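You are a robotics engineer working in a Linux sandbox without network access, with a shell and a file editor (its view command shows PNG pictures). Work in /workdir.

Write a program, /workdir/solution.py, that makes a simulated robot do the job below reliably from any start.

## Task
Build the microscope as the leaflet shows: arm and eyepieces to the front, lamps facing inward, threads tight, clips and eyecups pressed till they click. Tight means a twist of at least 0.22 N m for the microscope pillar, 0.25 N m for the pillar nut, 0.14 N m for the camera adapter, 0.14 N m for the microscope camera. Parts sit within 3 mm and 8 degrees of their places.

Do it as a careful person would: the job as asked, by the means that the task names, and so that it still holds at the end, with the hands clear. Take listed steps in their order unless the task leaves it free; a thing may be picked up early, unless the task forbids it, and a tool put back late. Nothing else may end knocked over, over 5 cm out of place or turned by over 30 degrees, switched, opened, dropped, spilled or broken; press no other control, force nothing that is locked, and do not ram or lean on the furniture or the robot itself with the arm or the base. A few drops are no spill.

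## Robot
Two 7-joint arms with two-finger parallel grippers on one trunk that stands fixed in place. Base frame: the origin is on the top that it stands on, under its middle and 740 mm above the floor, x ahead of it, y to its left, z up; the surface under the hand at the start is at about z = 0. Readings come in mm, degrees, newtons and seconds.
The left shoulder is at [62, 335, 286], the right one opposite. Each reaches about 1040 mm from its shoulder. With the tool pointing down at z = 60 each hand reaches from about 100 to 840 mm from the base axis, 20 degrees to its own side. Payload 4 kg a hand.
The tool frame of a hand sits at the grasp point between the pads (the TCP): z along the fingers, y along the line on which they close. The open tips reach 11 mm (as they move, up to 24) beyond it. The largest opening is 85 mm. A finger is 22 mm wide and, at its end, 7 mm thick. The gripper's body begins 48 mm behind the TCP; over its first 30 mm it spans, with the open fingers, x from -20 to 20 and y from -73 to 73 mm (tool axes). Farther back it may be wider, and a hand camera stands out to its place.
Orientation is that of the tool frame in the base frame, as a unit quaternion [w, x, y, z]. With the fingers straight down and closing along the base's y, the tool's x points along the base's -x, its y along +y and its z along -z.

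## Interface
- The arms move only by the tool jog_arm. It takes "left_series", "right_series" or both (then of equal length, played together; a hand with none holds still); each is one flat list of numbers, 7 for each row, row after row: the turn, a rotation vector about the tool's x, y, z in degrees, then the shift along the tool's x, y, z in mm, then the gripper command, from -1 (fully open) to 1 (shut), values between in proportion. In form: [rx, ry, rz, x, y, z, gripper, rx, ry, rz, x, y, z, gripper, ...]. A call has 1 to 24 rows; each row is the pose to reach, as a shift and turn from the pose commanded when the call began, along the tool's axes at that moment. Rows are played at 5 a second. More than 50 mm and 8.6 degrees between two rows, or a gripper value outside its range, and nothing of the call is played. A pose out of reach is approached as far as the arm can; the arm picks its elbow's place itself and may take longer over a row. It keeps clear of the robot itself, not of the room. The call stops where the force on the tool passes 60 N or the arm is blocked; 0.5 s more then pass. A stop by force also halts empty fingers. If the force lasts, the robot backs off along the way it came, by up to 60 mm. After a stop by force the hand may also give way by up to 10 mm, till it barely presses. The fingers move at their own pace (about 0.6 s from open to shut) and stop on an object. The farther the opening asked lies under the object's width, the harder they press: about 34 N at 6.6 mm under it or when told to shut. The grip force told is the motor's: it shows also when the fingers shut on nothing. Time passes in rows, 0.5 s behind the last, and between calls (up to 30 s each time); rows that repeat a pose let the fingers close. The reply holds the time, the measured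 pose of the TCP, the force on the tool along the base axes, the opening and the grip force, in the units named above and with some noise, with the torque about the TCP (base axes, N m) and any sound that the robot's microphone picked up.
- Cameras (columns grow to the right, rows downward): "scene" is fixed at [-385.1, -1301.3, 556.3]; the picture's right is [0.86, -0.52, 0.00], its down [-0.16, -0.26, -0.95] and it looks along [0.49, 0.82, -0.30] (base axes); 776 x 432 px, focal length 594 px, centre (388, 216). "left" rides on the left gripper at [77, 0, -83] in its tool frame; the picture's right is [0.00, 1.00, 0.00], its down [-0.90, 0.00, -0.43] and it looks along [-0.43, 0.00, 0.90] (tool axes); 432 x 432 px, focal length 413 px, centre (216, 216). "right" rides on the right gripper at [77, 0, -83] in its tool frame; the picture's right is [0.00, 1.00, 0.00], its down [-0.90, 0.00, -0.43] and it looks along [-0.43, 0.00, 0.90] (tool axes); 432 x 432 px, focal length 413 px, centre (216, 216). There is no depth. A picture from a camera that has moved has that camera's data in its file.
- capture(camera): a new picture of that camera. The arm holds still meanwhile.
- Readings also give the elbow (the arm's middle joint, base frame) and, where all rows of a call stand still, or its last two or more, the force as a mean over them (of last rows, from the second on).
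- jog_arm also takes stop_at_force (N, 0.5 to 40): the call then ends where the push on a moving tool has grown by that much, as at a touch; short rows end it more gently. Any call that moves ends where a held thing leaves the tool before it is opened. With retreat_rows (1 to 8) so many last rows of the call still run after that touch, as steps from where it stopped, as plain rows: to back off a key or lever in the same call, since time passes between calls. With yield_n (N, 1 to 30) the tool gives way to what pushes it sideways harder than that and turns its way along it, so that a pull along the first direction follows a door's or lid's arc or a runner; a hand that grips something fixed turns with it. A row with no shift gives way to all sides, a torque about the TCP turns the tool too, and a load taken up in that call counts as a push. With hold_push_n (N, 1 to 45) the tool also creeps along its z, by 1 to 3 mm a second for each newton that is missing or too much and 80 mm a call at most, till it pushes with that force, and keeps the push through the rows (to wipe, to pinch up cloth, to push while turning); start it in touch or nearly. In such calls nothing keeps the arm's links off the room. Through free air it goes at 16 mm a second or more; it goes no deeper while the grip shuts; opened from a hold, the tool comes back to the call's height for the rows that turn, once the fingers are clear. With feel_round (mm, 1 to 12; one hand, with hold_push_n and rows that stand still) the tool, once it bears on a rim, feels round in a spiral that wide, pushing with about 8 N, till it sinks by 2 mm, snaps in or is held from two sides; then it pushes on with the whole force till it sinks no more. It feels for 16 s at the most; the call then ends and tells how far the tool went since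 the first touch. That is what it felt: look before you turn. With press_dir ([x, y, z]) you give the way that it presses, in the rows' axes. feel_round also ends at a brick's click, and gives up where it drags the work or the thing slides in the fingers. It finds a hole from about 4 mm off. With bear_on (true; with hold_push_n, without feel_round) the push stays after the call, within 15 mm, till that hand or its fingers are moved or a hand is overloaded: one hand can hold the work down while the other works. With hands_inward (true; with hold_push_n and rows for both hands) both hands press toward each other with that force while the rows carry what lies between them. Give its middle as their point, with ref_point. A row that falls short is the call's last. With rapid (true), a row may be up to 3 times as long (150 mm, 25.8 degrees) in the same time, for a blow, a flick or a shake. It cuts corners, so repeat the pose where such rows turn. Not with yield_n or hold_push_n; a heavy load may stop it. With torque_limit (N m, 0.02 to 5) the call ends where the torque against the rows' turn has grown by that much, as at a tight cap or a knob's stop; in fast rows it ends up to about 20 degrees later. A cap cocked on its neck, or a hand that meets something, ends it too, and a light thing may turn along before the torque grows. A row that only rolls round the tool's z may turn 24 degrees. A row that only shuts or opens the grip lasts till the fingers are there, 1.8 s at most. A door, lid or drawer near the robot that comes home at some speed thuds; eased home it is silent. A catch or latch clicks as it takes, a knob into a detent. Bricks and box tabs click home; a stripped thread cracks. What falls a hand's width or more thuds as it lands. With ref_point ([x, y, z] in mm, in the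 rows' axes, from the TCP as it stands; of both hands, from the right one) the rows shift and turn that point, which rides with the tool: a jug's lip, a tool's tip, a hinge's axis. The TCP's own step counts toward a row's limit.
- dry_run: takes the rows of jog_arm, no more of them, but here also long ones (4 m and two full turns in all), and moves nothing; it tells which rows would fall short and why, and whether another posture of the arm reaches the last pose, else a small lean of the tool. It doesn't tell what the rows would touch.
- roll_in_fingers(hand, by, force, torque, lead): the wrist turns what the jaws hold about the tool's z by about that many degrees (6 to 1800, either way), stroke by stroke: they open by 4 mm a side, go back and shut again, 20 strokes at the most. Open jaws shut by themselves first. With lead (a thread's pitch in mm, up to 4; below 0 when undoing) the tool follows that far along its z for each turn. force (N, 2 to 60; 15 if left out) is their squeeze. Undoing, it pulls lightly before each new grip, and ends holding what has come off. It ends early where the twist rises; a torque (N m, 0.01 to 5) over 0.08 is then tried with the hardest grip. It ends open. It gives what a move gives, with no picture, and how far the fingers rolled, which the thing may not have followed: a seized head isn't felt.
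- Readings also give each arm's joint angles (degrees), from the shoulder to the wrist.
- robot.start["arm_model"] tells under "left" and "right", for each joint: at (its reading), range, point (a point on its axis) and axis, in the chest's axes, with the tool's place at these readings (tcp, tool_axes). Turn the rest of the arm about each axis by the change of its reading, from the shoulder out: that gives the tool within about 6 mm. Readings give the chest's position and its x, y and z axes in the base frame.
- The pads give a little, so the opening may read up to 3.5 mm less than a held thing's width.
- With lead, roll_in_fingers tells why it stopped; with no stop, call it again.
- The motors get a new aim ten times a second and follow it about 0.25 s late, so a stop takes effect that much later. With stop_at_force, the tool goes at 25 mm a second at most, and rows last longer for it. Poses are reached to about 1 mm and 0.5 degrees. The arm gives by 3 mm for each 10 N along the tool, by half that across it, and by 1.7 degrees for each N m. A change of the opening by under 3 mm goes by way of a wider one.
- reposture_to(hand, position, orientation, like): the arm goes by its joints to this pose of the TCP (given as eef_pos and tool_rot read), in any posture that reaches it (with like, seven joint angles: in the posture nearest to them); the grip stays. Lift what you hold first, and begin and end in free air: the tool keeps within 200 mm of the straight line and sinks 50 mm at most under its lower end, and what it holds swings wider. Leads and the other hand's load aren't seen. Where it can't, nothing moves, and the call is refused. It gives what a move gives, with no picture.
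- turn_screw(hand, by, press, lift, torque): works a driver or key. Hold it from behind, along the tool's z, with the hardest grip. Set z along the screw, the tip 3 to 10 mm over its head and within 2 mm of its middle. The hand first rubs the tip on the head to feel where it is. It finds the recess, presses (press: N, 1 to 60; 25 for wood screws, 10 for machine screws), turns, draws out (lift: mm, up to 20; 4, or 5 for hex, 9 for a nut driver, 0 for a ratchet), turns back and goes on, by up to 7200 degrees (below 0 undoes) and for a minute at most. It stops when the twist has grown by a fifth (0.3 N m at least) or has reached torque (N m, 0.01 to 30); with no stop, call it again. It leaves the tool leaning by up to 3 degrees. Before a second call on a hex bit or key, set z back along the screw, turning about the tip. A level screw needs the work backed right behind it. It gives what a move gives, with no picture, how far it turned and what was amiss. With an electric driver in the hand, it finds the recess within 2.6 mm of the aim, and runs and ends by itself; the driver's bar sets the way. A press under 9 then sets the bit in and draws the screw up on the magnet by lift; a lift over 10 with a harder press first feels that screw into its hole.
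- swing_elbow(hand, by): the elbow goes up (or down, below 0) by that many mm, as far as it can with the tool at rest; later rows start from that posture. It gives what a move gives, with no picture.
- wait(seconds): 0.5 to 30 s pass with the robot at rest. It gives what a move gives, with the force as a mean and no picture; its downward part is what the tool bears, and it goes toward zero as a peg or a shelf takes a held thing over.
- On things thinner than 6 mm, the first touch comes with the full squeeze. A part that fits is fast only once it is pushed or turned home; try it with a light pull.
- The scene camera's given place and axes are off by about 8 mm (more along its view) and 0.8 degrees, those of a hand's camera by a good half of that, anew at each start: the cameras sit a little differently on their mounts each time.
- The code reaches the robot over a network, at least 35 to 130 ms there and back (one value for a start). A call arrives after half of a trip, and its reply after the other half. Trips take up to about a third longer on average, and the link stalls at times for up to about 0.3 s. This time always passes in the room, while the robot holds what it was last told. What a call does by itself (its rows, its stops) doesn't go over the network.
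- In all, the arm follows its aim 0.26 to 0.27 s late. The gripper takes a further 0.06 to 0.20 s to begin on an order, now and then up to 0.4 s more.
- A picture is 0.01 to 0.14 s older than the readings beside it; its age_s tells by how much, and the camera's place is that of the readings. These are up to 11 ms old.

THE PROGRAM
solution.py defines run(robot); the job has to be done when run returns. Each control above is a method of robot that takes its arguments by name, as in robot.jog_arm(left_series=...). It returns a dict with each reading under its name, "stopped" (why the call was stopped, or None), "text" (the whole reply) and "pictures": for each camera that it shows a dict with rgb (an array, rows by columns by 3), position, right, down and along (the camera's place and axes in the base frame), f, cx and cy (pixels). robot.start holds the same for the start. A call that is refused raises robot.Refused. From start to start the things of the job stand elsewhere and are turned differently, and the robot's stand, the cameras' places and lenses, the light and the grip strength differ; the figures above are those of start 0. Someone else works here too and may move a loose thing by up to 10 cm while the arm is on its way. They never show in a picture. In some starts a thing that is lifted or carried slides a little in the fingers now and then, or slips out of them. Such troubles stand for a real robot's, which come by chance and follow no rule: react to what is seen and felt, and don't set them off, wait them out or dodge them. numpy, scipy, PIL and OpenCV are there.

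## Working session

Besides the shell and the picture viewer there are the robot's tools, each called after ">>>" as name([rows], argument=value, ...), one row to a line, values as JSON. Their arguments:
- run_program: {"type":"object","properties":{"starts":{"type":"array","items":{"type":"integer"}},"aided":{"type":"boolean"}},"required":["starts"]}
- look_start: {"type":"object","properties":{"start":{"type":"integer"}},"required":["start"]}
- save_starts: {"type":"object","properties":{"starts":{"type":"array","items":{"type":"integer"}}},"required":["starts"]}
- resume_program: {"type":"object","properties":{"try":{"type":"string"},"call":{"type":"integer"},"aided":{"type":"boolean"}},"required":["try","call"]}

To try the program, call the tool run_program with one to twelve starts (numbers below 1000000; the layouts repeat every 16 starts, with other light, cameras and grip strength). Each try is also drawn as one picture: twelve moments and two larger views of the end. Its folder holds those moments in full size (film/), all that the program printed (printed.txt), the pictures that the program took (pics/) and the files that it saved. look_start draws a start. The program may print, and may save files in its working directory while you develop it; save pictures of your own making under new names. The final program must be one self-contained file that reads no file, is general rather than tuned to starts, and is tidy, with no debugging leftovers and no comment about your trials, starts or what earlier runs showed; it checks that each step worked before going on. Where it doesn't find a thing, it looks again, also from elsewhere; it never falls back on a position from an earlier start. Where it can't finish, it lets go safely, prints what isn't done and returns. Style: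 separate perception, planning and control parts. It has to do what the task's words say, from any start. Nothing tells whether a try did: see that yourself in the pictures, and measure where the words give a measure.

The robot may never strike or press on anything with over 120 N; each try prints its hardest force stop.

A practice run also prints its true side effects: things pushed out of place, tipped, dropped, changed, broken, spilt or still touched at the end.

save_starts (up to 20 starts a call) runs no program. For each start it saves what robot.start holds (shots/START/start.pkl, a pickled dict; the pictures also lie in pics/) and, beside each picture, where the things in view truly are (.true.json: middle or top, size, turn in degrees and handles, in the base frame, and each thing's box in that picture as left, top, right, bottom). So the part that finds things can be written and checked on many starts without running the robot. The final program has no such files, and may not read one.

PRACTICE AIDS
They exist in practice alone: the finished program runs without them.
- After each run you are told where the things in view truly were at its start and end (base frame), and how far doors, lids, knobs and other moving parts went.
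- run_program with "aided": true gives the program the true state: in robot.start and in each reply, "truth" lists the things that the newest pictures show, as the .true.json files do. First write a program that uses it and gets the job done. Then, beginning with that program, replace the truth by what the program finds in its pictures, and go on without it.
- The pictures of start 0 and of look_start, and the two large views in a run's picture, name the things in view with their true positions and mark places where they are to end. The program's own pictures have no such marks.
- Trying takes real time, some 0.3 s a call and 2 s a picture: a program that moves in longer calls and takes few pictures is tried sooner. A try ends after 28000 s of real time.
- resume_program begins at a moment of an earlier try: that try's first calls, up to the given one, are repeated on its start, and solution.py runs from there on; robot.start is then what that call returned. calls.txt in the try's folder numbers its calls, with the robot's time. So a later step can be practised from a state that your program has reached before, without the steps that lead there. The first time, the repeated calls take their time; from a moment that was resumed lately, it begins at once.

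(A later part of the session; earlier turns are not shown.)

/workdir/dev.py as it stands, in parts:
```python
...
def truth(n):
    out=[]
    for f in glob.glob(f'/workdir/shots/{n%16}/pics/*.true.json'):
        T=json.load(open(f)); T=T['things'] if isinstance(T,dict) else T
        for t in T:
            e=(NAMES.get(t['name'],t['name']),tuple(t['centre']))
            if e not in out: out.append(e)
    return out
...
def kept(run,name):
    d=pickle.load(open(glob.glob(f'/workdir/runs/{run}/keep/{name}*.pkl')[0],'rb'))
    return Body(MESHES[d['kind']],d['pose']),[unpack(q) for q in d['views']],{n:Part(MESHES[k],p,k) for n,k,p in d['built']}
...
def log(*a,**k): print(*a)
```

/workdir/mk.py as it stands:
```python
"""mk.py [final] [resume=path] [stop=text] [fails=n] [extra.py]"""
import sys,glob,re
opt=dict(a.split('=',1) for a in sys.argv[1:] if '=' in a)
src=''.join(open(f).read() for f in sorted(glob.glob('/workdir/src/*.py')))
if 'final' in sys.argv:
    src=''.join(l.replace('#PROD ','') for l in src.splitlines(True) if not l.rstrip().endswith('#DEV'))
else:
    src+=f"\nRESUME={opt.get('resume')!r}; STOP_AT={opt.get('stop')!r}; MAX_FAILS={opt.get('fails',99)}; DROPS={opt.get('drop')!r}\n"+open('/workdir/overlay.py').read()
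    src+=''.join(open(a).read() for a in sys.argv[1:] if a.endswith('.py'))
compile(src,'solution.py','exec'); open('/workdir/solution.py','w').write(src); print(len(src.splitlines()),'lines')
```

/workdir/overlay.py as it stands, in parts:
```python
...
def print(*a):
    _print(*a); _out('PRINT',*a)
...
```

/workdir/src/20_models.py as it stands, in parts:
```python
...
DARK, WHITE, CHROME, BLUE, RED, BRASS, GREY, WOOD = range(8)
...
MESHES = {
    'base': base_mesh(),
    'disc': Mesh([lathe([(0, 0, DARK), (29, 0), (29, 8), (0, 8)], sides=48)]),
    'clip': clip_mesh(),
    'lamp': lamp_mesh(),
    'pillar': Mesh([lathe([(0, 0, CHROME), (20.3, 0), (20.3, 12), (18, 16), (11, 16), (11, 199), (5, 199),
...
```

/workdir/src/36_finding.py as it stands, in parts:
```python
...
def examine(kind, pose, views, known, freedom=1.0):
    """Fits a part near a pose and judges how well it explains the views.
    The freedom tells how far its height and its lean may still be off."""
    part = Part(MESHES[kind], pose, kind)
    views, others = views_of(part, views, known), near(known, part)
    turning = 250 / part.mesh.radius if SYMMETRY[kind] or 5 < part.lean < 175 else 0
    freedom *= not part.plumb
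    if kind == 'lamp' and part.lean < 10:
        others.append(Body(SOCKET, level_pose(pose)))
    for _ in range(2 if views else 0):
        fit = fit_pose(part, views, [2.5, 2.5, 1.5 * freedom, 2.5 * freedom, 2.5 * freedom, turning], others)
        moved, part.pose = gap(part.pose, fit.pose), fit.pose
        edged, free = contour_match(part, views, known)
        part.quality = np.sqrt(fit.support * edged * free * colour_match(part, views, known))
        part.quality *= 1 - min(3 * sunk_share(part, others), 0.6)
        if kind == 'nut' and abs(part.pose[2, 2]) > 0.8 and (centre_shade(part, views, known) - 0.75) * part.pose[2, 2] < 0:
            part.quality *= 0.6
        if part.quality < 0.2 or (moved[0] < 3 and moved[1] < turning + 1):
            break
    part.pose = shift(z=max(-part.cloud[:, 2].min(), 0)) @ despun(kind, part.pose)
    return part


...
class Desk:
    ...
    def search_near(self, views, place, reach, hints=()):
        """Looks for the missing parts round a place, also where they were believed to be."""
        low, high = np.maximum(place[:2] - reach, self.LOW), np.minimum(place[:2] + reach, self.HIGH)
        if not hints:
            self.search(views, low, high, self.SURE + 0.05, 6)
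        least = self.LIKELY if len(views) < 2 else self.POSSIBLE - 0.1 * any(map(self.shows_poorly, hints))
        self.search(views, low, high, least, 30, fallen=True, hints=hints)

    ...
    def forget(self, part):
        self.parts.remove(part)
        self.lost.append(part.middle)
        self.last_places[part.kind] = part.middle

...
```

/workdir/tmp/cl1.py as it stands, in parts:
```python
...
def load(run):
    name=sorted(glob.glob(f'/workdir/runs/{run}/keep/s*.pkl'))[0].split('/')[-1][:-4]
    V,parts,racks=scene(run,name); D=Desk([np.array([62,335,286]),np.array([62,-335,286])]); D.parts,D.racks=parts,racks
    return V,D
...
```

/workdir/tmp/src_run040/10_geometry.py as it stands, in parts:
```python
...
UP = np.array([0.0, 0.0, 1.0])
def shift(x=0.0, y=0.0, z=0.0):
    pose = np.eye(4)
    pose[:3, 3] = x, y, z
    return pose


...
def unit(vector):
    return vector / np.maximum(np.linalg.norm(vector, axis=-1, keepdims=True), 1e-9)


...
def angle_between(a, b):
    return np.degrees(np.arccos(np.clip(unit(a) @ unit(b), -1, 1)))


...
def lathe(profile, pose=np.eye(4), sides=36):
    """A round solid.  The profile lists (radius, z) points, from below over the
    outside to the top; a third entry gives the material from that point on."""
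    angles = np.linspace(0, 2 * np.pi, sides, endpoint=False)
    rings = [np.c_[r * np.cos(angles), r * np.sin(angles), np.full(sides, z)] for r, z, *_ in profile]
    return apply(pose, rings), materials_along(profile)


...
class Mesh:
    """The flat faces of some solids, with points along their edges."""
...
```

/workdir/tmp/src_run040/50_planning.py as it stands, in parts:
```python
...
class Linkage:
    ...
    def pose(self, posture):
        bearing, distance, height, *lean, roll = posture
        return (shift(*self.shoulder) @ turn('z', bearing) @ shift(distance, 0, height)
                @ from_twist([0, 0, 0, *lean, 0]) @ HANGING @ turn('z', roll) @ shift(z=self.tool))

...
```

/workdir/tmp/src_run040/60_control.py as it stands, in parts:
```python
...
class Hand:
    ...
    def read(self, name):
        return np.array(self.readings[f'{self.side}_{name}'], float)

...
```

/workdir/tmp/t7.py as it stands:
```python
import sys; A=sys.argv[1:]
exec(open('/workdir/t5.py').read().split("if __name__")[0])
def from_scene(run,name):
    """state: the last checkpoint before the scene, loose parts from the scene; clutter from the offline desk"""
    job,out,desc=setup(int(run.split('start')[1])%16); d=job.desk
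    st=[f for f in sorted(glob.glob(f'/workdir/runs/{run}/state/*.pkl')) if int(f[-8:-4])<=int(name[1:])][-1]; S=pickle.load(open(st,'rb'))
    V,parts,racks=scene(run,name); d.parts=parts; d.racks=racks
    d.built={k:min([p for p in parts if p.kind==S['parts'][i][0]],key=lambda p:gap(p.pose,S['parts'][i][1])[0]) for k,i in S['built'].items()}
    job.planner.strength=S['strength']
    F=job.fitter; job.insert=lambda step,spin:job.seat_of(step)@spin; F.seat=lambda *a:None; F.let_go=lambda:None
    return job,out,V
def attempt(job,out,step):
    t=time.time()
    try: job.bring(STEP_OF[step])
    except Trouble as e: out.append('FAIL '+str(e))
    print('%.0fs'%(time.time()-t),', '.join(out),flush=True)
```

```bash
cd /workdir; sed -i 's/(centre_shade(part, views, known) - 0.75)/(centre_shade(part, views, known) - 0.6)/' src/36_finding.py
cat > tmp/n5.py <<'E'
exec(open('/workdir/dev.py').read())
D=[]
for f in sorted(glob.glob('/workdir/runs/039*/log.txt')+glob.glob('/workdir/runs/040*/log.txt')+glob.glob('/workdir/runs/038*/log.txt')):
    R=f.split('/')[3]; P=pickle.load(open(sorted(glob.glob(f'/workdir/runs/{R}/keep/s*.pkl'))[0],'rb'))['parts']; ref=[p for k,p,q in P if k=='nut'][0][:3,3]
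    L=open(f).readlines()
    for i in [i for i,l in enumerate(L) if ' seen nut' in l][:1]:
        B,V,_=kept(R,L[i].split()[-1]); tr=[np.array(c) for k,c in truth(int(R.split('start')[1])) if k=='nut']
        if np.linalg.norm(B.pose[:3,3]-ref)<5: D.append((R,B,V,ref,tr[0] if tr else ref*np.nan,angle_between(V[0].eye-ref,UP)))
for nm,prof in (('old',[(0,12,DARK),(5,12),(5,0),(19.7,0),(19.7,15.6),(15.3,20,GREY),(0,20)]),
  ('new',[(0,12,GREY),(6,12,DARK),(6,0,GREY),(18,0,DARK),(19.7,2.2),(19.7,15.6),(15.8,20,GREY),(0,20)])):
    MESHES['nut']=Mesh([lathe(prof)]); E=[]
    for R,B,V,ref,tr,a in D:
        p=examine('nut',shift(*ref),V,[],0.4).pose[:2,3]; u=unit((ref-V[0].eye)[:2]); E.append((a,(p-ref[:2])@u,(p-tr[:2])@u))
    E=np.array(E); E=E[np.argsort(E[:,0])]; print(nm); print(E.T.round(1))
E
cat > tmp/n6.py <<'E'
exec(open('/workdir/tmp/t7.py').read())
for s in ('s0993','s2985'):
    job,out,V=from_scene('040_start124',s); d=job.desk; nut=[p for p in d.parts if p.kind=='nut'][0]
    d.forget(nut); d.search_near(V,nut.middle,40+nut.mesh.radius,[nut]); d.lost.pop(); nut=d.parts[-1]; print(nut.kind,nut.lean,nut.quality,nut.pose[:3,3])
    job.crew.inspect=lambda p:p
    attempt(job,out,'pillar nut')
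E
export OMP_NUM_THREADS=1; (timeout 200 python3 tmp/n6.py > tmp/n6.txt 2>&1 & timeout 200 python3 tmp/n5.py; wait; cat tmp/n6.txt)
for r in 126 136; do awk '/===== fit the pillar nut/{p=1} p' runs/040_start$r/log.txt | cut -c1-200 | head -16; done
echo; awk '/===== fit the pillar real/{p=1} p' runs/040_start121/log.txt | cut -c1-220 | head -64
```

```text
old
[[ 7.1  8.   9.8 20.2 21.1 21.3 21.4 21.6 21.6 21.7 21.8 21.8 21.9 21.9 21.9 22.1 22.1 22.1 22.1 22.3 22.3 22.4 22.5 22.8 23.1 23.4 23.7 43.9 44.5 44.5 44.9
  45.2 54.1]
 [ 0.1  0.6  0.1  0.8  0.8  0.3  0.1  1.1  0.9  1.3  0.3  0.7  0.8  0.6  0.6  1.2  0.3  0.9  0.5  0.7  1.2  1.1  1.2  0.7  1.3  0.7  0.9  1.4  2.1  1.4  1.8
   1.9  1.7]
 [ 0.3  0.2  0.4  1.1  0.6  0.8  nan  0.6  nan  nan  0.5  0.8  1.  -0.4  0.1 -0.1 -0.6  0.4  1.1  nan  0.2  1.6 -0.1  0.8  0.8  0.8  0.1  1.4  nan  1.1  nan
   nan  nan]]
new
[[ 7.1  8.   9.8 20.2 21.1 21.3 21.4 21.6 21.6 21.7 21.8 21.8 21.9 21.9 21.9 22.1 22.1 22.1 22.1 22.3 22.3 22.4 22.5 22.8 23.1 23.4 23.7 43.9 44.5 44.5 44.9
  45.2 54.1]
 [-0.2  0.4 -0.2  0.3  0.2 -0.2 -0.4  0.6  0.4  0.8 -0.1  0.1  0.3  0.1 -0.   0.7 -0.2  0.4 -0.1  0.2  0.8  0.5  0.7  0.1  0.8  0.1  0.3 -0.1  0.8 -0.1  0.4
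   0.4  0.1]
 [ 0.  -0.1  0.1  0.7  0.1  0.2  nan  0.1  nan  nan  0.   0.2  0.5 -0.9 -0.5 -0.6 -1.2 -0.2  0.5  nan -0.2  1.  -0.7  0.2  0.3  0.3 -0.4 -0.1  nan -0.4  nan
   nan  nan]]
nut 179.95949891974223 0.5811370357456304 [593.45 119.6   20.01]
4s nut* R1:-45/18.1>(188,-432), nut* L0:45/7.5>(135,10), nut R0:0/1.4
nut 179.94029273762135 0.7061479950234139 [134.39 -19.69  20.02]
6s nut* L1:35/19.7>(201,-417), nut* R0:-45/10.7>(135,85), nut R0:0/1.4
 892   1116 ===== fit the pillar nut real 1053 cpu 70
 897   1121 plan nut left grip 0 tilt 25 az 0 len 10.68 cost 6.92 via [240. -65.] up 1.00
 902   1130 seen nut [-1.8  -0.43 -0.    0.   -0.    0.  ] 0.61 k0902_62
 913   1143 grip 39.40 35.8 [-0.32  0.03  0.09] [-0.14 -0.15 -0.12  0.03 -0.17 -0.09]
 915   1144 in hand [ 0.01 -0.14 -0.4   0.31 -0.98 -0.  ] 0.42 k0915_63
 921   1151 hold 0.96 39.40 k0921_64
 940   1174 plan nut right grip 0 tilt 0 az 0 len 12.60 cost 1.46
 945   1183 seen nut [ 0.44 -0.35  0.    0.   -0.    0.  ] 0.63 k0945_65
 956   1197 grip 40.20 36.1 [-0.06 -0.23 -0.03] [-1.21 -0.47 -0.81 -0.19  0.55 -0.17]
 958   1198 in hand [-0.03 -0.22  0.34  0.16 -0.23 -0.  ] 0.38 k0958_66
 964   1206 hold 0.18 40.20 k0964_67
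 964   1206 slid [ 0.74 -0.16  0.92  0.58 -0.88  0.01] 0.38 0.37 k0964_68
 964   1206 PRINT The nut has slid in the fingers by 1 mm and 1 degrees.
 969   1210 hold 0.85 40.20 k0969_69
 969   1210 locate base [ 0.16 -0.04 -0.   -0.    0.    0.02] 0.87 114 k0969_70
 980   1222   lower 6.50 True [-0.59  0.07  8.8   0.07 -0.   -0.31]
 778   1094 ===== fit the pillar nut real 1119 cpu 71
 781   1094 plan nut right grip 0 tilt 25 az 0 len 10.68 cost 6.36 via [ 405. -245.] up 1.00
 786   1102 seen nut [ 1.01  1.05 -0.   -0.    0.    0.  ] 0.58 k0786_57
 799   1117 grip 39.70 30.7 [-0.15 -0.02 -0.11] [-0.77  0.18 -0.71  0.15 -0.09 -0.31]
 801   1118 in hand [ 0.01  0.47 -0.39 -0.88  0.56 -0.  ] 0.37 k0801_58
 808   1131 hold 0.98 39.70 k0808_59
 823   1146 plan nut right grip 0 tilt 0 az 0 len 12.60 cost 1.41
 827   1151 seen nut [-0.11 -0.82  0.    0.    0.    0.  ] 0.61 k0827_60
 838   1164 grip 39.60 30.5 [ 0.29 -0.17  0.54] [ 0.93 -0.25 -0.11 -0.   -0.   -0.2 ]
 840   1166 in hand [-0.07 -0.01  0.09 -0.04  0.04  0.01] 0.34 k0840_61
 846   1175 hold 0.76 39.60 k0846_62
 851   1178 hold 0.86 39.60 k0851_63
 851   1178 locate base [ 0.24 -0.1  -0.    0.    0.    0.01] 0.85 104 k0851_64
 862   1191   lower 6.50 True [ 0.81  0.38  9.3  -0.25 -0.03  0.34]
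 863   1192   force [-0.12  0.25  1.02] at [ 0.81  0.38  9.3  -0.25 -0.03  0.34]
 864   1193   lower 6 True [ 0.81  0.38  9.3  -0.25 -0.03  0.34]

 456    592 ===== fit the pillar real 576 cpu 69
 459    592 plan pillar left grip 0 tilt 0 az 0 len 34.00 cost 1.59
 464    601 seen pillar [ 0.57 -0.41  0.    0.    0.    0.  ] 0.72 k0464_31
 474    614 grip 21.80 36.0 [ 0.1  -0.38  0.33] [ 1.1  -0.35  0.18 -0.04 -0.34  0.4 ]
 476    615 in hand [-0.6  -0.09 -0.61 -0.03  0.21 -0.  ] 0.69 k0476_32
 481    623 hold 0.76 21.80 k0481_33
 486    626 hold 0.71 21.80 k0486_34
 486    626 locate base [-0.52 -0.08  0.   -0.   -0.   -0.07] 0.90 186 k0486_35
 495    637   lower 9.50 False [ 1.76 -0.25  9.2  -0.2  -0.36  0.19]
 496    638   force [-0.19  0.15 -0.18] at [ 1.83 -0.32  9.3  -0.2  -0.36  0.19]
 497    640   lower 3.40 True [ 1.68 -0.74  6.1  -0.2  -0.36  0.19]
 499    642   force [-0.9   1.26  6.57] at [ 1.68 -0.74  6.1  -0.2  -0.36  0.19]
 500    643   stroke 19 False True 0.10 6.00 [ 0.5 -0.9 -2.6] [0.01 0.01 0.02] [-0.13  0.25] time: 643.4
left_eef_pos: [76.5, -176.1, 214.6]
left_tool_rot: [-0.001, 0.78, -0.626, -0.003]
left_ft_force: [0.5, -0.9, -2.6]
left_torque: [0.01, 0.01, 0.02]
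left_width: 21.8
left_finger_force: 35.6
left_joint angles: [101.6, 31.9, 22.5, 82.2, -12.7, 68.6, 0.1]
left_elbow: [20.2, 109.3, 641.4]
left hand out of reach, approached as far as the arm can: row 2 (row 2: the arm would meet the robot's body; short by 0.0 mm and 0.0 degrees)
right_eef_pos: [129.4, -722.1, 358.8]
right_tool_rot: [-0.001, 0.767, -0.642, -0.001]
right_ft_force: [-0.5, -0.1, 0.7]
right_torque: [-0.02, 0.0, -0.02]
right_width: 85.2
right_finger_force: 0.1
right_joint angles: [-43.6, 14.1, 48.2, 84.8, -10.4, 85.9, 11.8]
right_elbow: [136.2, -411.5, 690.1]
left joints allow a turn about the tool's z of: [0.0, -130.0]
chest position: [-0.0, -0.0, 285.9]
chest axes: [[1.0, 0.0, 0.0], [0.0, 1.0, 0.0], [0.0, 0.0, 1.0]]
 501    647   regrip 21.80 35.2 [-0.5  5.2  1.4] [ -0.96   1.11 187.98]
 503    652   stroke 111 False True -7.30 5.12 [-2.9  5.1  4. ] [ 0.04 -0.04  0.  ] [-0.53  1.23] time: 651.7
left_eef_pos: [76.1, -174.8, 213.9]
left_tool_rot: [0.0, 0.769, -0.639, 0.0]
left_ft_force: [-2.9, 5.1, 4.0]
left_torque: [0.04, -0.04, 0.0]
left_width: 21.8
left_finger_force: 35.8
left_joint angles: [89.7, 30.8, 2.7, 82.4, -1.6, 66.9, -7.3]
left_elbow: [67.8, 113.0, 644.9]
left hand out of reach, approached as far as the arm can: row 10 (row 10: the arm would meet the robot's body; short by 0.0 mm and 7.0 degrees)
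right_eef_pos: [129.4, -722.0, 358.8]
right_tool_rot: [-0.001, 0.767, -0.642, -0.001]
right_ft_force: [0.1, -0.1, 0.7]
right_torque: [0.01, 0.0, -0.01]
right_width: 85.2
right_finger_force: 0.1
right_joint angles: [-43.6, 14.1, 48.2, 84.8, -10.4, 85.9, 11.8]
right_elbow: [136.2, -411.5, 690.1]
left joints allow a turn about the tool's z of: [0.0, -190.0]
chest position: [-0.0, -0.0, 285.9]
chest axes: [[1.0, 0.0, 0.0], [0.0, 1.0, 0.0], [0.0, 0.0, 1.0]]
 504    656   regrip 21.80 36.2 [-0.9  4.6  2.4] [  1.49   1.04 188.69]
 505    659   stroke 197 False True -11.60 5.32 [-2.5  4.5  2.8] [0.23 0.04 0.03] [ 0.66 -1.4 ] time: 659.0
left_eef_pos: [77.0, -176.7, 214.1]
left_tool_rot: [-0.001, 0.79, -0.613, -0.001]
left_ft_force: [-2.5, 4.5, 2.8]
left_torque: [0.23, 0.04, 0.03]
left_width: 21.8
left_finger_force: 35.9
left_joint angles: [88.8, 31.1, 1.4, 81.7, -0.8, 67.3, -11.6]
```

```bash
cd /workdir; F='grep -a ^.\{3\}[0-9]\ '; awk '/===== fit the pillar real/{p=1} /===== fit the riser/{p=0} p' runs/040_start121/log.txt | grep -E '^ *[0-9]+ +[0-9]+ ' | grep -v regrip | cut -c1-170 | tail -32
echo ---126; awk '/===== fit the second clip/{p=1} /===== fit the first lamp/{p=0} p' runs/040_start126/log.txt | grep -E '^ *[0-9]+ +[0-9]+ ' | cut -c1-150 | tail -42
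echo ---138; awk '/===== fit the second lamp/{p=1} /===== fit the pillar real/{p=0} /===== fit the zoom/{p=1} /===== fit the viewing/{p=0} p' runs/040_start138/log.txt | grep -E '^ *[0-9]+ +[0-9]+ ' | grep -v ' hold \| in hand' | cut -c1-150 | tail -75
```

```text
 535    763   stroke 1418 True False -55.90 -1.18 [ 0.8 -0.1 -0.4] [ 0.   -0.02 -0.13] [ 0.48 -0.07] False
 537    766   force [ 0.01 -0.22 -0.18] at [  76.53 -174.84   19.82    0.1    -0.13  -61.03]
 538    768   tighten 0.25 False 0.00 [-0.01  0.01 -0.01] [-0.1  0.5  0.5] [ -0.11   0.14 188.5 ] None
 542    776   stroke 1438 False True -66.60 0.92 [ 0.5 -0.2  0.6] [-0.01  0.    0.01] [ 0.01 -0.26] time: 775.8
 545    783   stroke 1438 True False -19.40 -0.08 [0.3 0.4 0.6] [-0.01  0.    0.04] [-0.04  0.64] False
 547    787   force [0.12 0.09 0.27] at [  75.24 -174.43   19.92   -0.21    0.27  -61.19]
 548    788   tighten 0.25 False 0.00 [ 0.03  0.01 -0.05] [-0.6  1.   0.6] [ -0.07   0.64 188.69] None
 551    792   stroke 1458 False True -19.40 -0.18 [ 0.8 -0.9 -0.5] [-0.02  0.03 -0.01] [-0.12  0.7 ] time: 792.0
 553    797   stroke 1459 True False -99.50 0.42 [ 0.1  0.9 -0.4] [-0.02  0.   -0.16] [-0.37 -0.46] False
 555    802   force [0.17 0.47 0.23] at [  76.86 -174.74   19.62    0.22   -0.15  -61.19]
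 556    803   tighten 0.25 False 0.00 [ 0.    0.05 -0.03] [-0.5  1.   0.5] [ -0.33  -0.34 188.4 ] None
 558    806   stroke 1479 True False -19.30 0.12 [-0.4 -1.  -0.8] [-0.02  0.02 -0.17] [0.04 0.7 ] False
 560    810   force [-1.21  1.22 -0.02] at [  76.93 -174.64   19.82    0.1    -0.13  -61.35]
 561    811   tighten 0.25 False 0.00 [ 0.09 -0.04 -0.03] [-1.7  1.   0. ] [  0.22   0.03 188.6 ] None
 562    813 PRINT Trying to fit the pillar: the pillar does not get tight.
 591    858 locate base [0.14 0.23 0.   0.   0.   0.06] 0.87 535 k0591_36
 591    858 in guide [-0.08  0.11 -0.   -0.   -0.   -0.  ] 0.68 k0591_37
 593    858 plan pillar left grip 0 tilt 0 az 0 len 34.00 cost 0.70
 610    880 grip 21.20 35.6 [0.71 0.81 0.08] [ 0.15 -0.41  0.18  0.16  0.04  0.12]
 612    881 in hand [ 1.29 -0.34 -0.54 -0.19 -0.29  0.  ] 0.67 k0612_38
 613    882   force [-1.04 -0.85  0.43] at [-0.8  -0.46  0.   -0.08  0.14 -0.12]
 614    883   lower -3.00 True [-0.8  -0.46  0.   -0.08  0.14 -0.12]
 616    886   force [-2.82 -2.02  4.  ] at [-0.7  -0.46  0.   -0.08  0.14 -0.12]
 618    888   force [-1.68  1.49  3.13] at [-0.83 -0.14  0.    0.08  0.18 -0.12]
 620    890   lower -3.00 True [-0.6  -0.13  0.    0.02  0.08 -0.12]
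 622    892   force [-0.67 -1.51  5.36] at [-0.6  -0.13  0.    0.02  0.08 -0.12]
 623    893   stroke 1 True False -35.90 0.00 [0.2 0.4 1.2] [ 0.    0.01 -0.18] [-0.27  0.03] False
 625    897   force [-1.28 -1.15  0.6 ] at [  76.9  -175.6    20.02    0.      0.   -178.98]
 626    899   tighten 0.25 True 4.36 [ 0.02  0.   -0.14] [ 0.1  0.5 -0.1] [  0.42  -0.67 188.8 ] stopped in row 5 (left hand): the torque grew by the amount asked; the co
 628    903   force [-0.97 -0.65  0.08] at [  76.2  -174.3    19.92    0.      0.   -178.67]
 629    906   tighten 0.33 True 4.83 [0.01 0.03 0.06] [-0.4 -0.1  0.4] [ -0.09   0.7  188.6 ] stopped in row 5 (left hand): the torque grew by the amount asked; the comma
 637    914 ===== make sure that the pillar is tight real 883 cpu 74
---126
 301    359 plan clip left grip 0 tilt -45 az 270 len 3.50 cost 8.27
 306    371 seen clip [-0.06  0.11 -1.25 -0.01  2.07  0.22] 0.77 k0306_14
 320    387 grip 12.00 37.0 [-0.4   0.58  4.95] [ 1.87 -0.77 -1.49 -0.04 -0.19 -0.21]
 322    388 in hand [-0.16 -0.74  0.03 -0.19  0.06  0.22] 0.57 k0322_15
 329    399 hold 0.69 12.00 k0329_16
 334    402 hold 0.64 12.00 k0334_17
 334    402 locate base [-0.38 -0.61  0.    0.   -0.   -0.07] 0.80 649 k0334_18
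 345    414   lower 2.30 True [-0.49 -0.74  5.13 -0.16  0.26 -0.06]
 347    417   force [-0.75  1.89  5.  ] at [-0.29 -1.05  4.91 -0.38  0.26 -0.06]
 349    419   lower 2.30 True [ 0.08 -0.4   5.02 -0.68  0.19 -0.21]
 351    422   force [0.08 0.47 4.35] at [ 0.95 -0.59  4.87 -0.27  0.15 -0.1 ]
 358    428 hold 0.69 12.00 k0358_19
 362    430 hold 0.75 12.00 k0362_20
 362    430 locate base [ 0.02 -0.27  0.    0.    0.   -0.04] 0.80 653 k0362_21
 373    442   lower 2.30 False [ 2.26  1.13  2.88 -0.01 -0.17 -0.19]
 374    443   force [ 0.54  0.62 -0.05] at [ 2.33  1.29  2.24  0.09 -0.21 -0.09]
 375    445   lower -3.00 False [ 1.92  1.19 -0.59 -0.09 -0.39 -0.1 ]
 376    446   force [2.1  1.25 1.98] at [ 1.92  1.19 -0.69 -0.09 -0.39 -0.1 ]
 378    448   lower -3.59 True [ 1.71  1.4  -0.73 -0.27 -0.42 -0.18]
 380    450   force [ 1.52 -0.15  4.12] at [ 1.73  1.9  -0.83 -0.27 -0.21 -0.09]
 382    453   force [ 1.24 -0.33  3.02] at [ 1.65  1.9  -0.73 -0.27 -0.15  0.06]
 384    455   force [0.56 0.74 5.62] at [ 1.73  1.72 -0.77 -0.42 -0.21 -0.09]
 386    458   force [0.73 2.09 8.03] at [ 1.8   1.41 -0.9  -0.63 -0.27 -0.24]
 389    461   force [1.05 1.52 9.01] at [ 1.78  1.37 -0.97 -0.71 -0.29 -0.06]
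 392    464   force [-0.29  2.67 12.8 ] at [ 1.96  1.29 -0.95 -1.04 -0.32 -0.13]
 395    468   force [-0.69  4.12 15.25] at [ 1.83  1.1  -1.18 -1.22 -0.26 -0.42]
 398    471   force [-0.46  3.71 18.33] at [ 1.81  1.11 -1.24 -1.58 -0.32 -0.57]
 403    477 PRINT Trying to fit the second clip: the clip does not click.
 428    508 locate base [ 0.09  0.89 -0.   -0.   -0.   -0.03] 0.75 1616 k0428_22
 428    508 in guide [-0.16 -0.16 -0.    0.   -0.   -1.21] 0.82 k0428_23
 432    517 plan clip left grip 0 tilt -15 az 270 len 6.57 cost 1.04
 433    518 untwist left [325.4 517.9 411.4] 290.00 [37.1 -0.3 73.6 87.5  0.4 92.5  1.5]
 453    546 grip 12.20 37.0 [-0.02 -0.11  0.95] [0.04 0.23 0.14 0.07 0.03 0.08]
 455    547 in hand [ 0.05  0.05 -0.2   0.04 -0.05  0.02] 0.37 k0455_24
 456    548   force [ 0.01 -0.09  0.94] at [-0.18 -0.1  -0.    0.   -0.09 -0.06]
 457    550   SOUND snap
 457    550   lower -3.00 True [ 0.17 -0.14 -0.9  -0.08 -0.01 -0.07]
 459    552   force [ 0.11 -0.91  4.84] at [ 0.22 -0.19 -0.89 -0.32 -0.09 -0.06]
 468    562 ===== straighten the second clip real 519 cpu 56
 468    562 locate second clip [ 0.05 -0.03 -0.    0.   -0.    2.86] 0.83 203 k0468_25
 468    562 skew second clip 1.65
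 468    562 ===== make sure that the second clip holds real 519 cpu 56
---138
 566    734   lower 4.00 True [-0.77 -0.1  18.65 -0.15  0.56  0.21]
 568    736   force [ 0.29 -0.13  3.6 ] at [-0.57 -0.1  18.66 -0.07  0.48  0.22]
 569    737   force [0.35 0.11 3.28] at [-0.57 -0.1  18.66 -0.07  0.48  0.22]
 570    738   lower 4.00 True [-0.76 -0.2  18.65 -0.15  0.56  0.21]
 572    741   force [0.33 0.38 3.69] at [-0.67 -0.21 18.56 -0.07  0.48  0.22]
 575    743   force [ 0.24 -0.06  3.39] at [-0.76 -0.31 18.56 -0.07  0.48  0.22]
 576    745   lower 4.00 True [-0.76 -0.31 18.56 -0.07  0.48  0.22]
 578    747   force [0.13 0.16 5.99] at [-0.35 -0.19 18.56 -0.08  0.47  0.3 ]
 579    748   force [0.2  0.17 5.7 ] at [-0.35 -0.19 18.56 -0.08  0.47  0.3 ]
 580    749   lower 4.00 True [-0.55 -0.29 18.55 -0.15  0.56  0.21]
 582    752   force [0.2  0.41 6.14] at [-0.45 -0.3  18.46 -0.08  0.47  0.3 ]
 583    753   force [0.58 0.23 6.16] at [-0.44 -0.4  18.46 -0.08  0.47  0.3 ]
 584    754   lower 4.00 True [-0.73 -0.6  18.55 -0.15  0.56  0.21]
 586    757   force [0.82 0.44 8.59] at [-0.53 -0.6  18.46 -0.08  0.47  0.3 ]
 589    759   force [0.5  0.5  8.26] at [-0.52 -0.7  18.46 -0.08  0.47  0.3 ]
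 590    760   lower 4.00 True [-0.73 -0.52 18.55  0.01  0.56  0.23]
 592    763   force [ 0.89  1.01 11.17] at [-0.45 -0.3  18.36 -0.08  0.47  0.3 ]
 593    764   force [ 0.88  0.54 11.13] at [-0.44 -0.4  18.36 -0.08  0.47  0.3 ]
 594    765   lower 4.00 True [-0.25 -0.27 18.15 -0.15  0.56  0.21]
 596    768   force [ 0.96  0.73 11.34] at [-0.13 -0.48 17.96 -0.08  0.47  0.3 ]
 597    769   force [ 0.91  0.52 11.08] at [-0.13 -0.58 17.96 -0.08  0.47  0.3 ]
 598    770   lower 4.00 True [-0.43 -0.68 18.15 -0.15  0.56  0.21]
 600    773   force [ 0.81 -0.41 10.78] at [-0.34 -0.58 17.96 -0.25  0.47  0.36]
 603    775   force [ 0.88  0.34 10.94] at [-0.34 -0.59 17.96 -0.07  0.48  0.22]
 604    776   lower 4.00 True [-0.53 -0.5  17.95  0.01  0.56  0.23]
 606    779   force [ 1.02  0.61 11.31] at [-0.63 -0.71 17.86 -0.07  0.48  0.22]
 606    779 PRINT Trying to fit the second lamp: the lamp does not come to its seat.
 629    803 locate base [ 0.01 -0.1  -0.    0.    0.   -0.23] 0.64 1085 k0629_44
 629    803 in guide [-3.79 -1.5   0.   -0.   -0.    1.67] 0.13 k0629_45
 629    803 relief lamp [ 288.04 -439.66   41.89] 75.82 0.48 0.26 k0629_46
 641    835 parts; missing [] racks 2 cpu 103 lamp 287,-483,44 L73 q0.47
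 641    835 plan NONE
 644    835 plan head right grip 0 tilt 0 az 285 len 12.30 cost 5.34 via [ 116. -616.] up 1.00
 649    859 seen head [ 0.66  0.13  0.    0.   -0.   -0.11] 0.68 k0649_47
 659    872 grip 30.30 33.9 [0.49 0.08 0.24] [-0.07  0.22  0.64  0.    0.   -0.05]
 681    899 plan NONE
 684    899 plan relay right grip 0 tilt 0 az 0 len 10.50 cost 4.48 via [ 165. -785.] up 1.00
 688    904 seen relay [ 0.56  0.33 -0.    0.    0.    0.  ] 0.52 k0688_50
 700    918 grip 19.70 33.6 [-0.02 -0.31  0.03] [-0.4  -0.14  0.83 -0.08 -0.08 -0.08]
 724    943 plan lamp right grip 1 tilt 70 az 180 len 11.50 cost 4.17
 729    950 seen lamp [ 0.09  0.07  0.39  0.29  0.13 -0.26] 0.46 k0729_53
 741    964 grip 15.90 33.7 [0.   0.12 0.09] [ 0.2  -0.71 -0.08 -0.14 -0.14  0.22]
 753    977 locate base [ 0.7   0.99 -0.    0.    0.   -0.08] 0.65 456 k0753_57
 764    990   lower 17.00 True [ 0.57 -0.85 19.49 -0.13  0.14 -0.13]
 765    991   force [0.04 0.47 0.14] at [ 0.67 -0.84 19.49 -0.13  0.14 -0.13]
 766    992   lower 4.00 True [ 0.57 -0.75 19.39 -0.13  0.14 -0.13]
 768    994   force [-0.66  1.02  2.66] at [ 0.15 -0.28 17.1  -0.01  0.12 -0.15]
 769    996   force [-0.71  1.62 -0.75] at [ 0.24 -0.43 17.19 -0.03  0.14 -0.27]
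 770    997   lower 4.00 False [-0.08 -0.14  4.86 -0.15  0.25 -0.25]
 771    998   force [-2.27  1.5   0.72] at [-0.08 -0.14  4.66 -0.15  0.25 -0.25]
 773   1002   lower -3.00 True [-0.3   0.24 -0.76 -0.25  0.   -0.22]
 775   1004   force [-0.02  0.18  5.47] at [-0.19  0.14 -0.89 -0.25 -0.22 -0.23]
 783   1014 after [ 0.36 -0.11 -0.38 -0.01  0.23 -0.1 ] 0.55 323 k0783_58
1223   1736 ===== fit the zoom body real 1965 cpu 126
1226   1736 plan zoom right grip 0 tilt 15 az 0 len 21.16 cost 1.90
1230   1742 seen zoom [ 0.35  0.02  0.    0.   -0.   -0.  ] 0.48 k1230_95
1241   1756 grip 0.10 27.5 [ 0.02 -0.01 -0.04] [-0.83  0.58 -0.57 -0.06 -0.36 -0.06]
1241   1756 PRINT Trying to fit the zoom body: the fingers missed the zoom.
1263   1780 parts; missing ['zoom'] racks 2 cpu 130 
1263   1780 PRINT Trying to fit the zoom body: the zoom is not where it seemed to be.
1276   1801 parts; missing [] racks 2 cpu 131 eyecup 363,-687,0 L0 q0.77 | eyecup 303,-667,0 L0 q0.75 | head 116,-617,0 L0 q0.67 | camera 399,-758,0 L
1279   1801 plan zoom right grip 0 tilt 0 az 0 len 23.00 cost 1.40
1284   1811 seen zoom [ 0.25  0.37  0.    0.   -0.    0.  ] 0.62 k1284_96
1294   1824 grip 57.40 33.3 [-0.82  0.03  0.22] [ 0.41 -0.22  0.64  0.08  0.24  0.16]
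1306   1838 locate focus arm [-0.56 -1.02  0.   -0.   -0.   -0.04] 0.46 2067 k1306_100
1312   1846   lower 32.50 False [ 1.1   0.69 32.2   0.01  0.1  -0.11]
1318   1852   lower 24.50 True [ 0.11  0.3  27.9   0.01 -0.01  0.34]
1320   1855   force [2.87 0.53 0.69] at [ 0.15 -0.52 22.1   0.03 -0.35  0.34]
1322   1857   lower 24.50 False [-0.1   0.09 23.9  -0.21 -0.13  0.23]
1323   1858   force [ 2.54 -1.22 -0.77] at [-0.1   0.09 23.9  -0.21 -0.13  0.23]
1325   1861   lower 4.00 False [-0.21 -0.62  4.2   0.01  0.11  0.34]
1326   1862   force [ 0.12 -0.03 -0.02] at [-0.2  -0.72  4.3   0.01  0.11  0.34]
1327   1864   lower -3.00 True [ 0.09 -0.6   0.8   0.01  0.11  0.34]
1329   1867   force [-0.28  0.13  3.55] at [ 0.3  -0.88  0.7  -0.1  -0.01  0.34]
1337   1876 after [-0.02  0.07 -0.85  0.3   0.09  0.  ] 0.65 996 k1337_101
```

```bash
cd /workdir; python3 mk.py final; grep -n "log(\|log_\|Watched\|inject\|DEV\|PROD\|checkpoint\|fail_fast\|resume\|open(" solution.py | head; awk 'length>125' solution.py | wc -l; sed -n 1,22p solution.py; cat > tmp/lint.py <<'E'
import ast,re,builtins,collections
s=open('/workdir/solution.py').read(); t=ast.parse(s)
cnt=collections.Counter(re.findall(r'[A-Za-z_]\w*',s))
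defs=set()
for n in ast.walk(t):
    if isinstance(n,(ast.FunctionDef,ast.ClassDef)): defs.add(n.name)
    if isinstance(n,ast.Name) and isinstance(n.ctx,ast.Store): defs.add(n.id)
    if isinstance(n,ast.arg): defs.add(n.arg)
    if isinstance(n,ast.alias): defs.add(n.asname or n.name)
    if isinstance(n,ast.ExceptHandler) and n.name: defs.add(n.name)
    if isinstance(n,ast.Attribute) and isinstance(n.ctx,ast.Store) and cnt[n.attr]<2: print('unused attr',n.attr)
print('unused',[d for d in defs if cnt[d]<2])
print('undefined',{n.id for n in ast.walk(t) if isinstance(n,ast.Name) and n.id not in defs and not hasattr(builtins,n.id)})
E
python3 tmp/lint.py; grep -n '#' solution.py | grep -v '=====' | cut -c1-170
```

```text
3345 lines
625:        red, green, blue = np.log(self.smooth[..., :3] + 8).transpose(2, 0, 1)
852:        grey = np.log(view.rgb.sum(2, dtype=np.float32) + 10)
12
"""Builds the stereo microscope of the leaflet with a two-armed robot.

The file has five parts: geometry, the models of the parts and of the hand,
perception, planning and control.  The job that ties them together comes last.
Lengths are in mm and angles in degrees; a pose is a 4 x 4 matrix.
"""
import contextlib
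import copy
import itertools
import re
from collections import Counter
from dataclasses import dataclass
from functools import cached_property, lru_cache, partial

import cv2
import numpy as np
from scipy.spatial import ConvexHull, cKDTree
from scipy.spatial.transform import Rotation


# ======================================================================
# Geometry
unused ['__post_init__']
undefined set()
22:# Geometry
242:# Models of the parts and of the hand
331:# The base's rounded rim shows no sharp edges, so its exact place is taken from its sockets.
334:# Things that stay where they are.  A rack's frame lies under the first thing that it holds.
396:# The first grip is the one to fit a part with; the others serve where it has fallen over or is hemmed in.
424:# The sides on which a part lies steadily enough to be put down for a while.
431:# The turn about its own axis after which a part looks the same; 0 for round parts.
433:SPIN = 15       # degrees between the grasps on a round part
460:# The head sits loosely on the zoom body, so only a push keeps it from turning along.
512:# Perception
751:    support: float      # the share of the outline that lies on edges of the pictures
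752:    length: float       # the length of that outline in pixels
1025:    FRONT = 110         # what shows before this line is the robot's stand, or the floor
1139:        strictness = np.clip(120 / (np.ptp(shell[:, 2]) + 5), 1, 6)     # a tall part hides what is round it
1431:    SURE, LIKELY, POSSIBLE = 0.58, 0.48, 0.36       # how well a part must explain the views
1594:# Planning
1604:    NEAREST, FARTHEST = 252, 729        # the wrist from the shoulder
1605:    OVERHEAD = 100                      # the wrist from the upright line through the shoulder, at the least
1749:STAND_OFF = 80.0      # a hand looks at a part from this far back, and comes in from there
1989:        self.shunned = []       # a hand, a pose of its tool that has given trouble, and the cost of trying it again
1990:        self.failed = []        # the grasps that have not held
2136:# Control
2168:    GIVE = np.array([0.15, 0.15, 0.3])      # mm for each N along the tool's axes
2324:    # For the parts that show their places well: how far they may have shifted and turned,
2325:    # and how many pixels of their outline it takes to tell.
2637:    target: Station = None      # where the part is to go, as long as it isn't in its guide
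2663:    SLOW, BRISK = 1.2, 5.0      # mm for each row, where a touch is and isn't expected
2945:    LAST_STROKE = 27.0      # degrees that a stage of tightening may take
2947:    # Where to feel for an opening, round by round, with a new look before each round.
3114:# The job
3120:    ATTEMPTS = 20           # for each task
3121:    TASK_TIME = 1500.0      # seconds after which a task isn't attempted again
3122:    PILLAR_GIVE = 60.0      # degrees that the pillar turns on for each N m
3124:    HEAD_START = 3.0        # degrees that the head is set short while it has threads to bear, which drag it along
3126:    # For the parts that can be turned in their seats: how far they may stay askew, and the most twist to use.
```

```bash
cd /workdir; cp solution.py tmp/solution_run041.py; cp -r src tmp/src_run041; python3 - <<'E'
import pickle,glob
s=pickle.load(open(glob.glob('/workdir/shots/0/start.pkl')[0],'rb')); print(repr(s['time']))
S=pickle.load(open(sorted(glob.glob('/workdir/runs/040_start127/state/*.pkl'))[-1],'rb')); print(repr(S['rd']['time']))
E
grep -a 'find base\|locate base' runs/040_start138/log.txt | awk '{print}' | cut -c1-90 | sed -n 8,24p; awk '/===== fit the second eyepiece/{p=1} /===== fit the first eyecup/{p=0} p' runs/040_start128/log.txt | cut -c1-130
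```

```text
0.0
2063.3
 555    720 locate base [-0.32 -0.2  -0.    0.   -0.    0.15] 0.69 649 k0555_40
 629    803 locate base [ 0.01 -0.1  -0.    0.    0.   -0.23] 0.64 1085 k0629_44
 753    977 locate base [ 0.7   0.99 -0.    0.    0.   -0.08] 0.65 456 k0753_57
 812   1046 locate base [-1.2  -1.09  0.    0.    0.    0.01] 0.76 427 k0812_63
 896   1228 locate base [ 0. -0.  0. -0. -0. -0.] 0.00 0 k0896_68
 921   1254 locate base [ 0. -0.  0. -0. -0. -0.] 0.00 0 k0921_71
 988   1338 locate base [ 0.19  0.42  0.    0.    0.   -0.05] 0.79 149 k0988_77
1061   1427 locate base [ 0.53 -0.09 -0.    0.    0.    0.1 ] 0.79 106 k1061_84
1132   1506 locate base [ 0.52 -0.2  -0.    0.    0.    0.11] 0.78 108 k1132_91
1499   2139 ===== fit the second eyepiece real 2459 cpu 110
1502   2139 plan eyepiece left grip 0 tilt 15 az 0 len 17.76 cost 1.91
1506   2147 seen eyepiece [-0.67  0.25  0.    0.    0.    0.  ] 0.68 k1506_114
1519   2161 grip 0.00 29.4 [ 0.01 -0.14 -0.13] [ 0.13  0.06 -0.09 -0.11 -0.06  0.01]
1519   2161 PRINT Trying to fit the second eyepiece: the fingers missed the eyepiece.
1546   2204 parts; missing [] racks 2 cpu 116 eyepiece 78,-228,0 L0 q0.67
1549   2204 plan eyepiece left grip 0 tilt 15 az 0 len 17.76 cost 2.22
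1553   2211 seen eyepiece [-0.61  0.09  0.   -0.    0.   -0.  ] 0.72 k1553_115
1566   2225 grip 29.80 37.0 [ 0.05 -0.15  0.04] [0.08 0.77 0.34 0.28 0.2  0.04]
1568   2226 in hand [-0.15  0.08 -0.5   0.29 -0.46  0.  ] 0.45 k1568_116
1573   2234 hold 0.91 29.80 k1573_117
1578   2237 hold 0.90 29.80 k1578_118
1578   2237 locate viewing head [-1.01  0.82 -0.    0.   -0.   -1.69] 0.64 1794 k1578_119
1589   2250   lower 19.50 False [ 1.3   0.87 19.12 -0.26 -0.02  0.01]
1590   2252   force [ 0.38 -1.18  0.01] at [ 1.24  0.82 19.04 -0.27 -0.08 -0.13]
1592   2254   lower 4.00 False [ 1.18  0.35  4.2  -0.26  0.11 -0.1 ]
1593   2255   force [-0.28 -0.64 -0.36] at [ 1.32  0.34  4.27 -0.18  0.04 -0.09]
1594   2258   lower -3.00 True [ 1.61  0.55  0.88 -0.18  0.04 -0.09]
1596   2260   force [ 0.81 -0.8   3.35] at [ 1.55  0.59  0.8  -0.27 -0.08 -0.13]
1598   2262   force [ 0.9  -0.65  3.32] at [ 1.55  0.59  0.8  -0.27 -0.08 -0.13]
1600   2265   lower -3.00 True [ 1.67  0.55  0.74 -0.14  0.09  0.01]
1602   2267   force [0.14 0.28 3.37] at [ 1.81  0.5   0.74 -0.18  0.04 -0.09]
1611   2277 after [-0.76 -1.16 -1.84  0.38 -0.32  0.  ] 0.67 427 k1611_120
```

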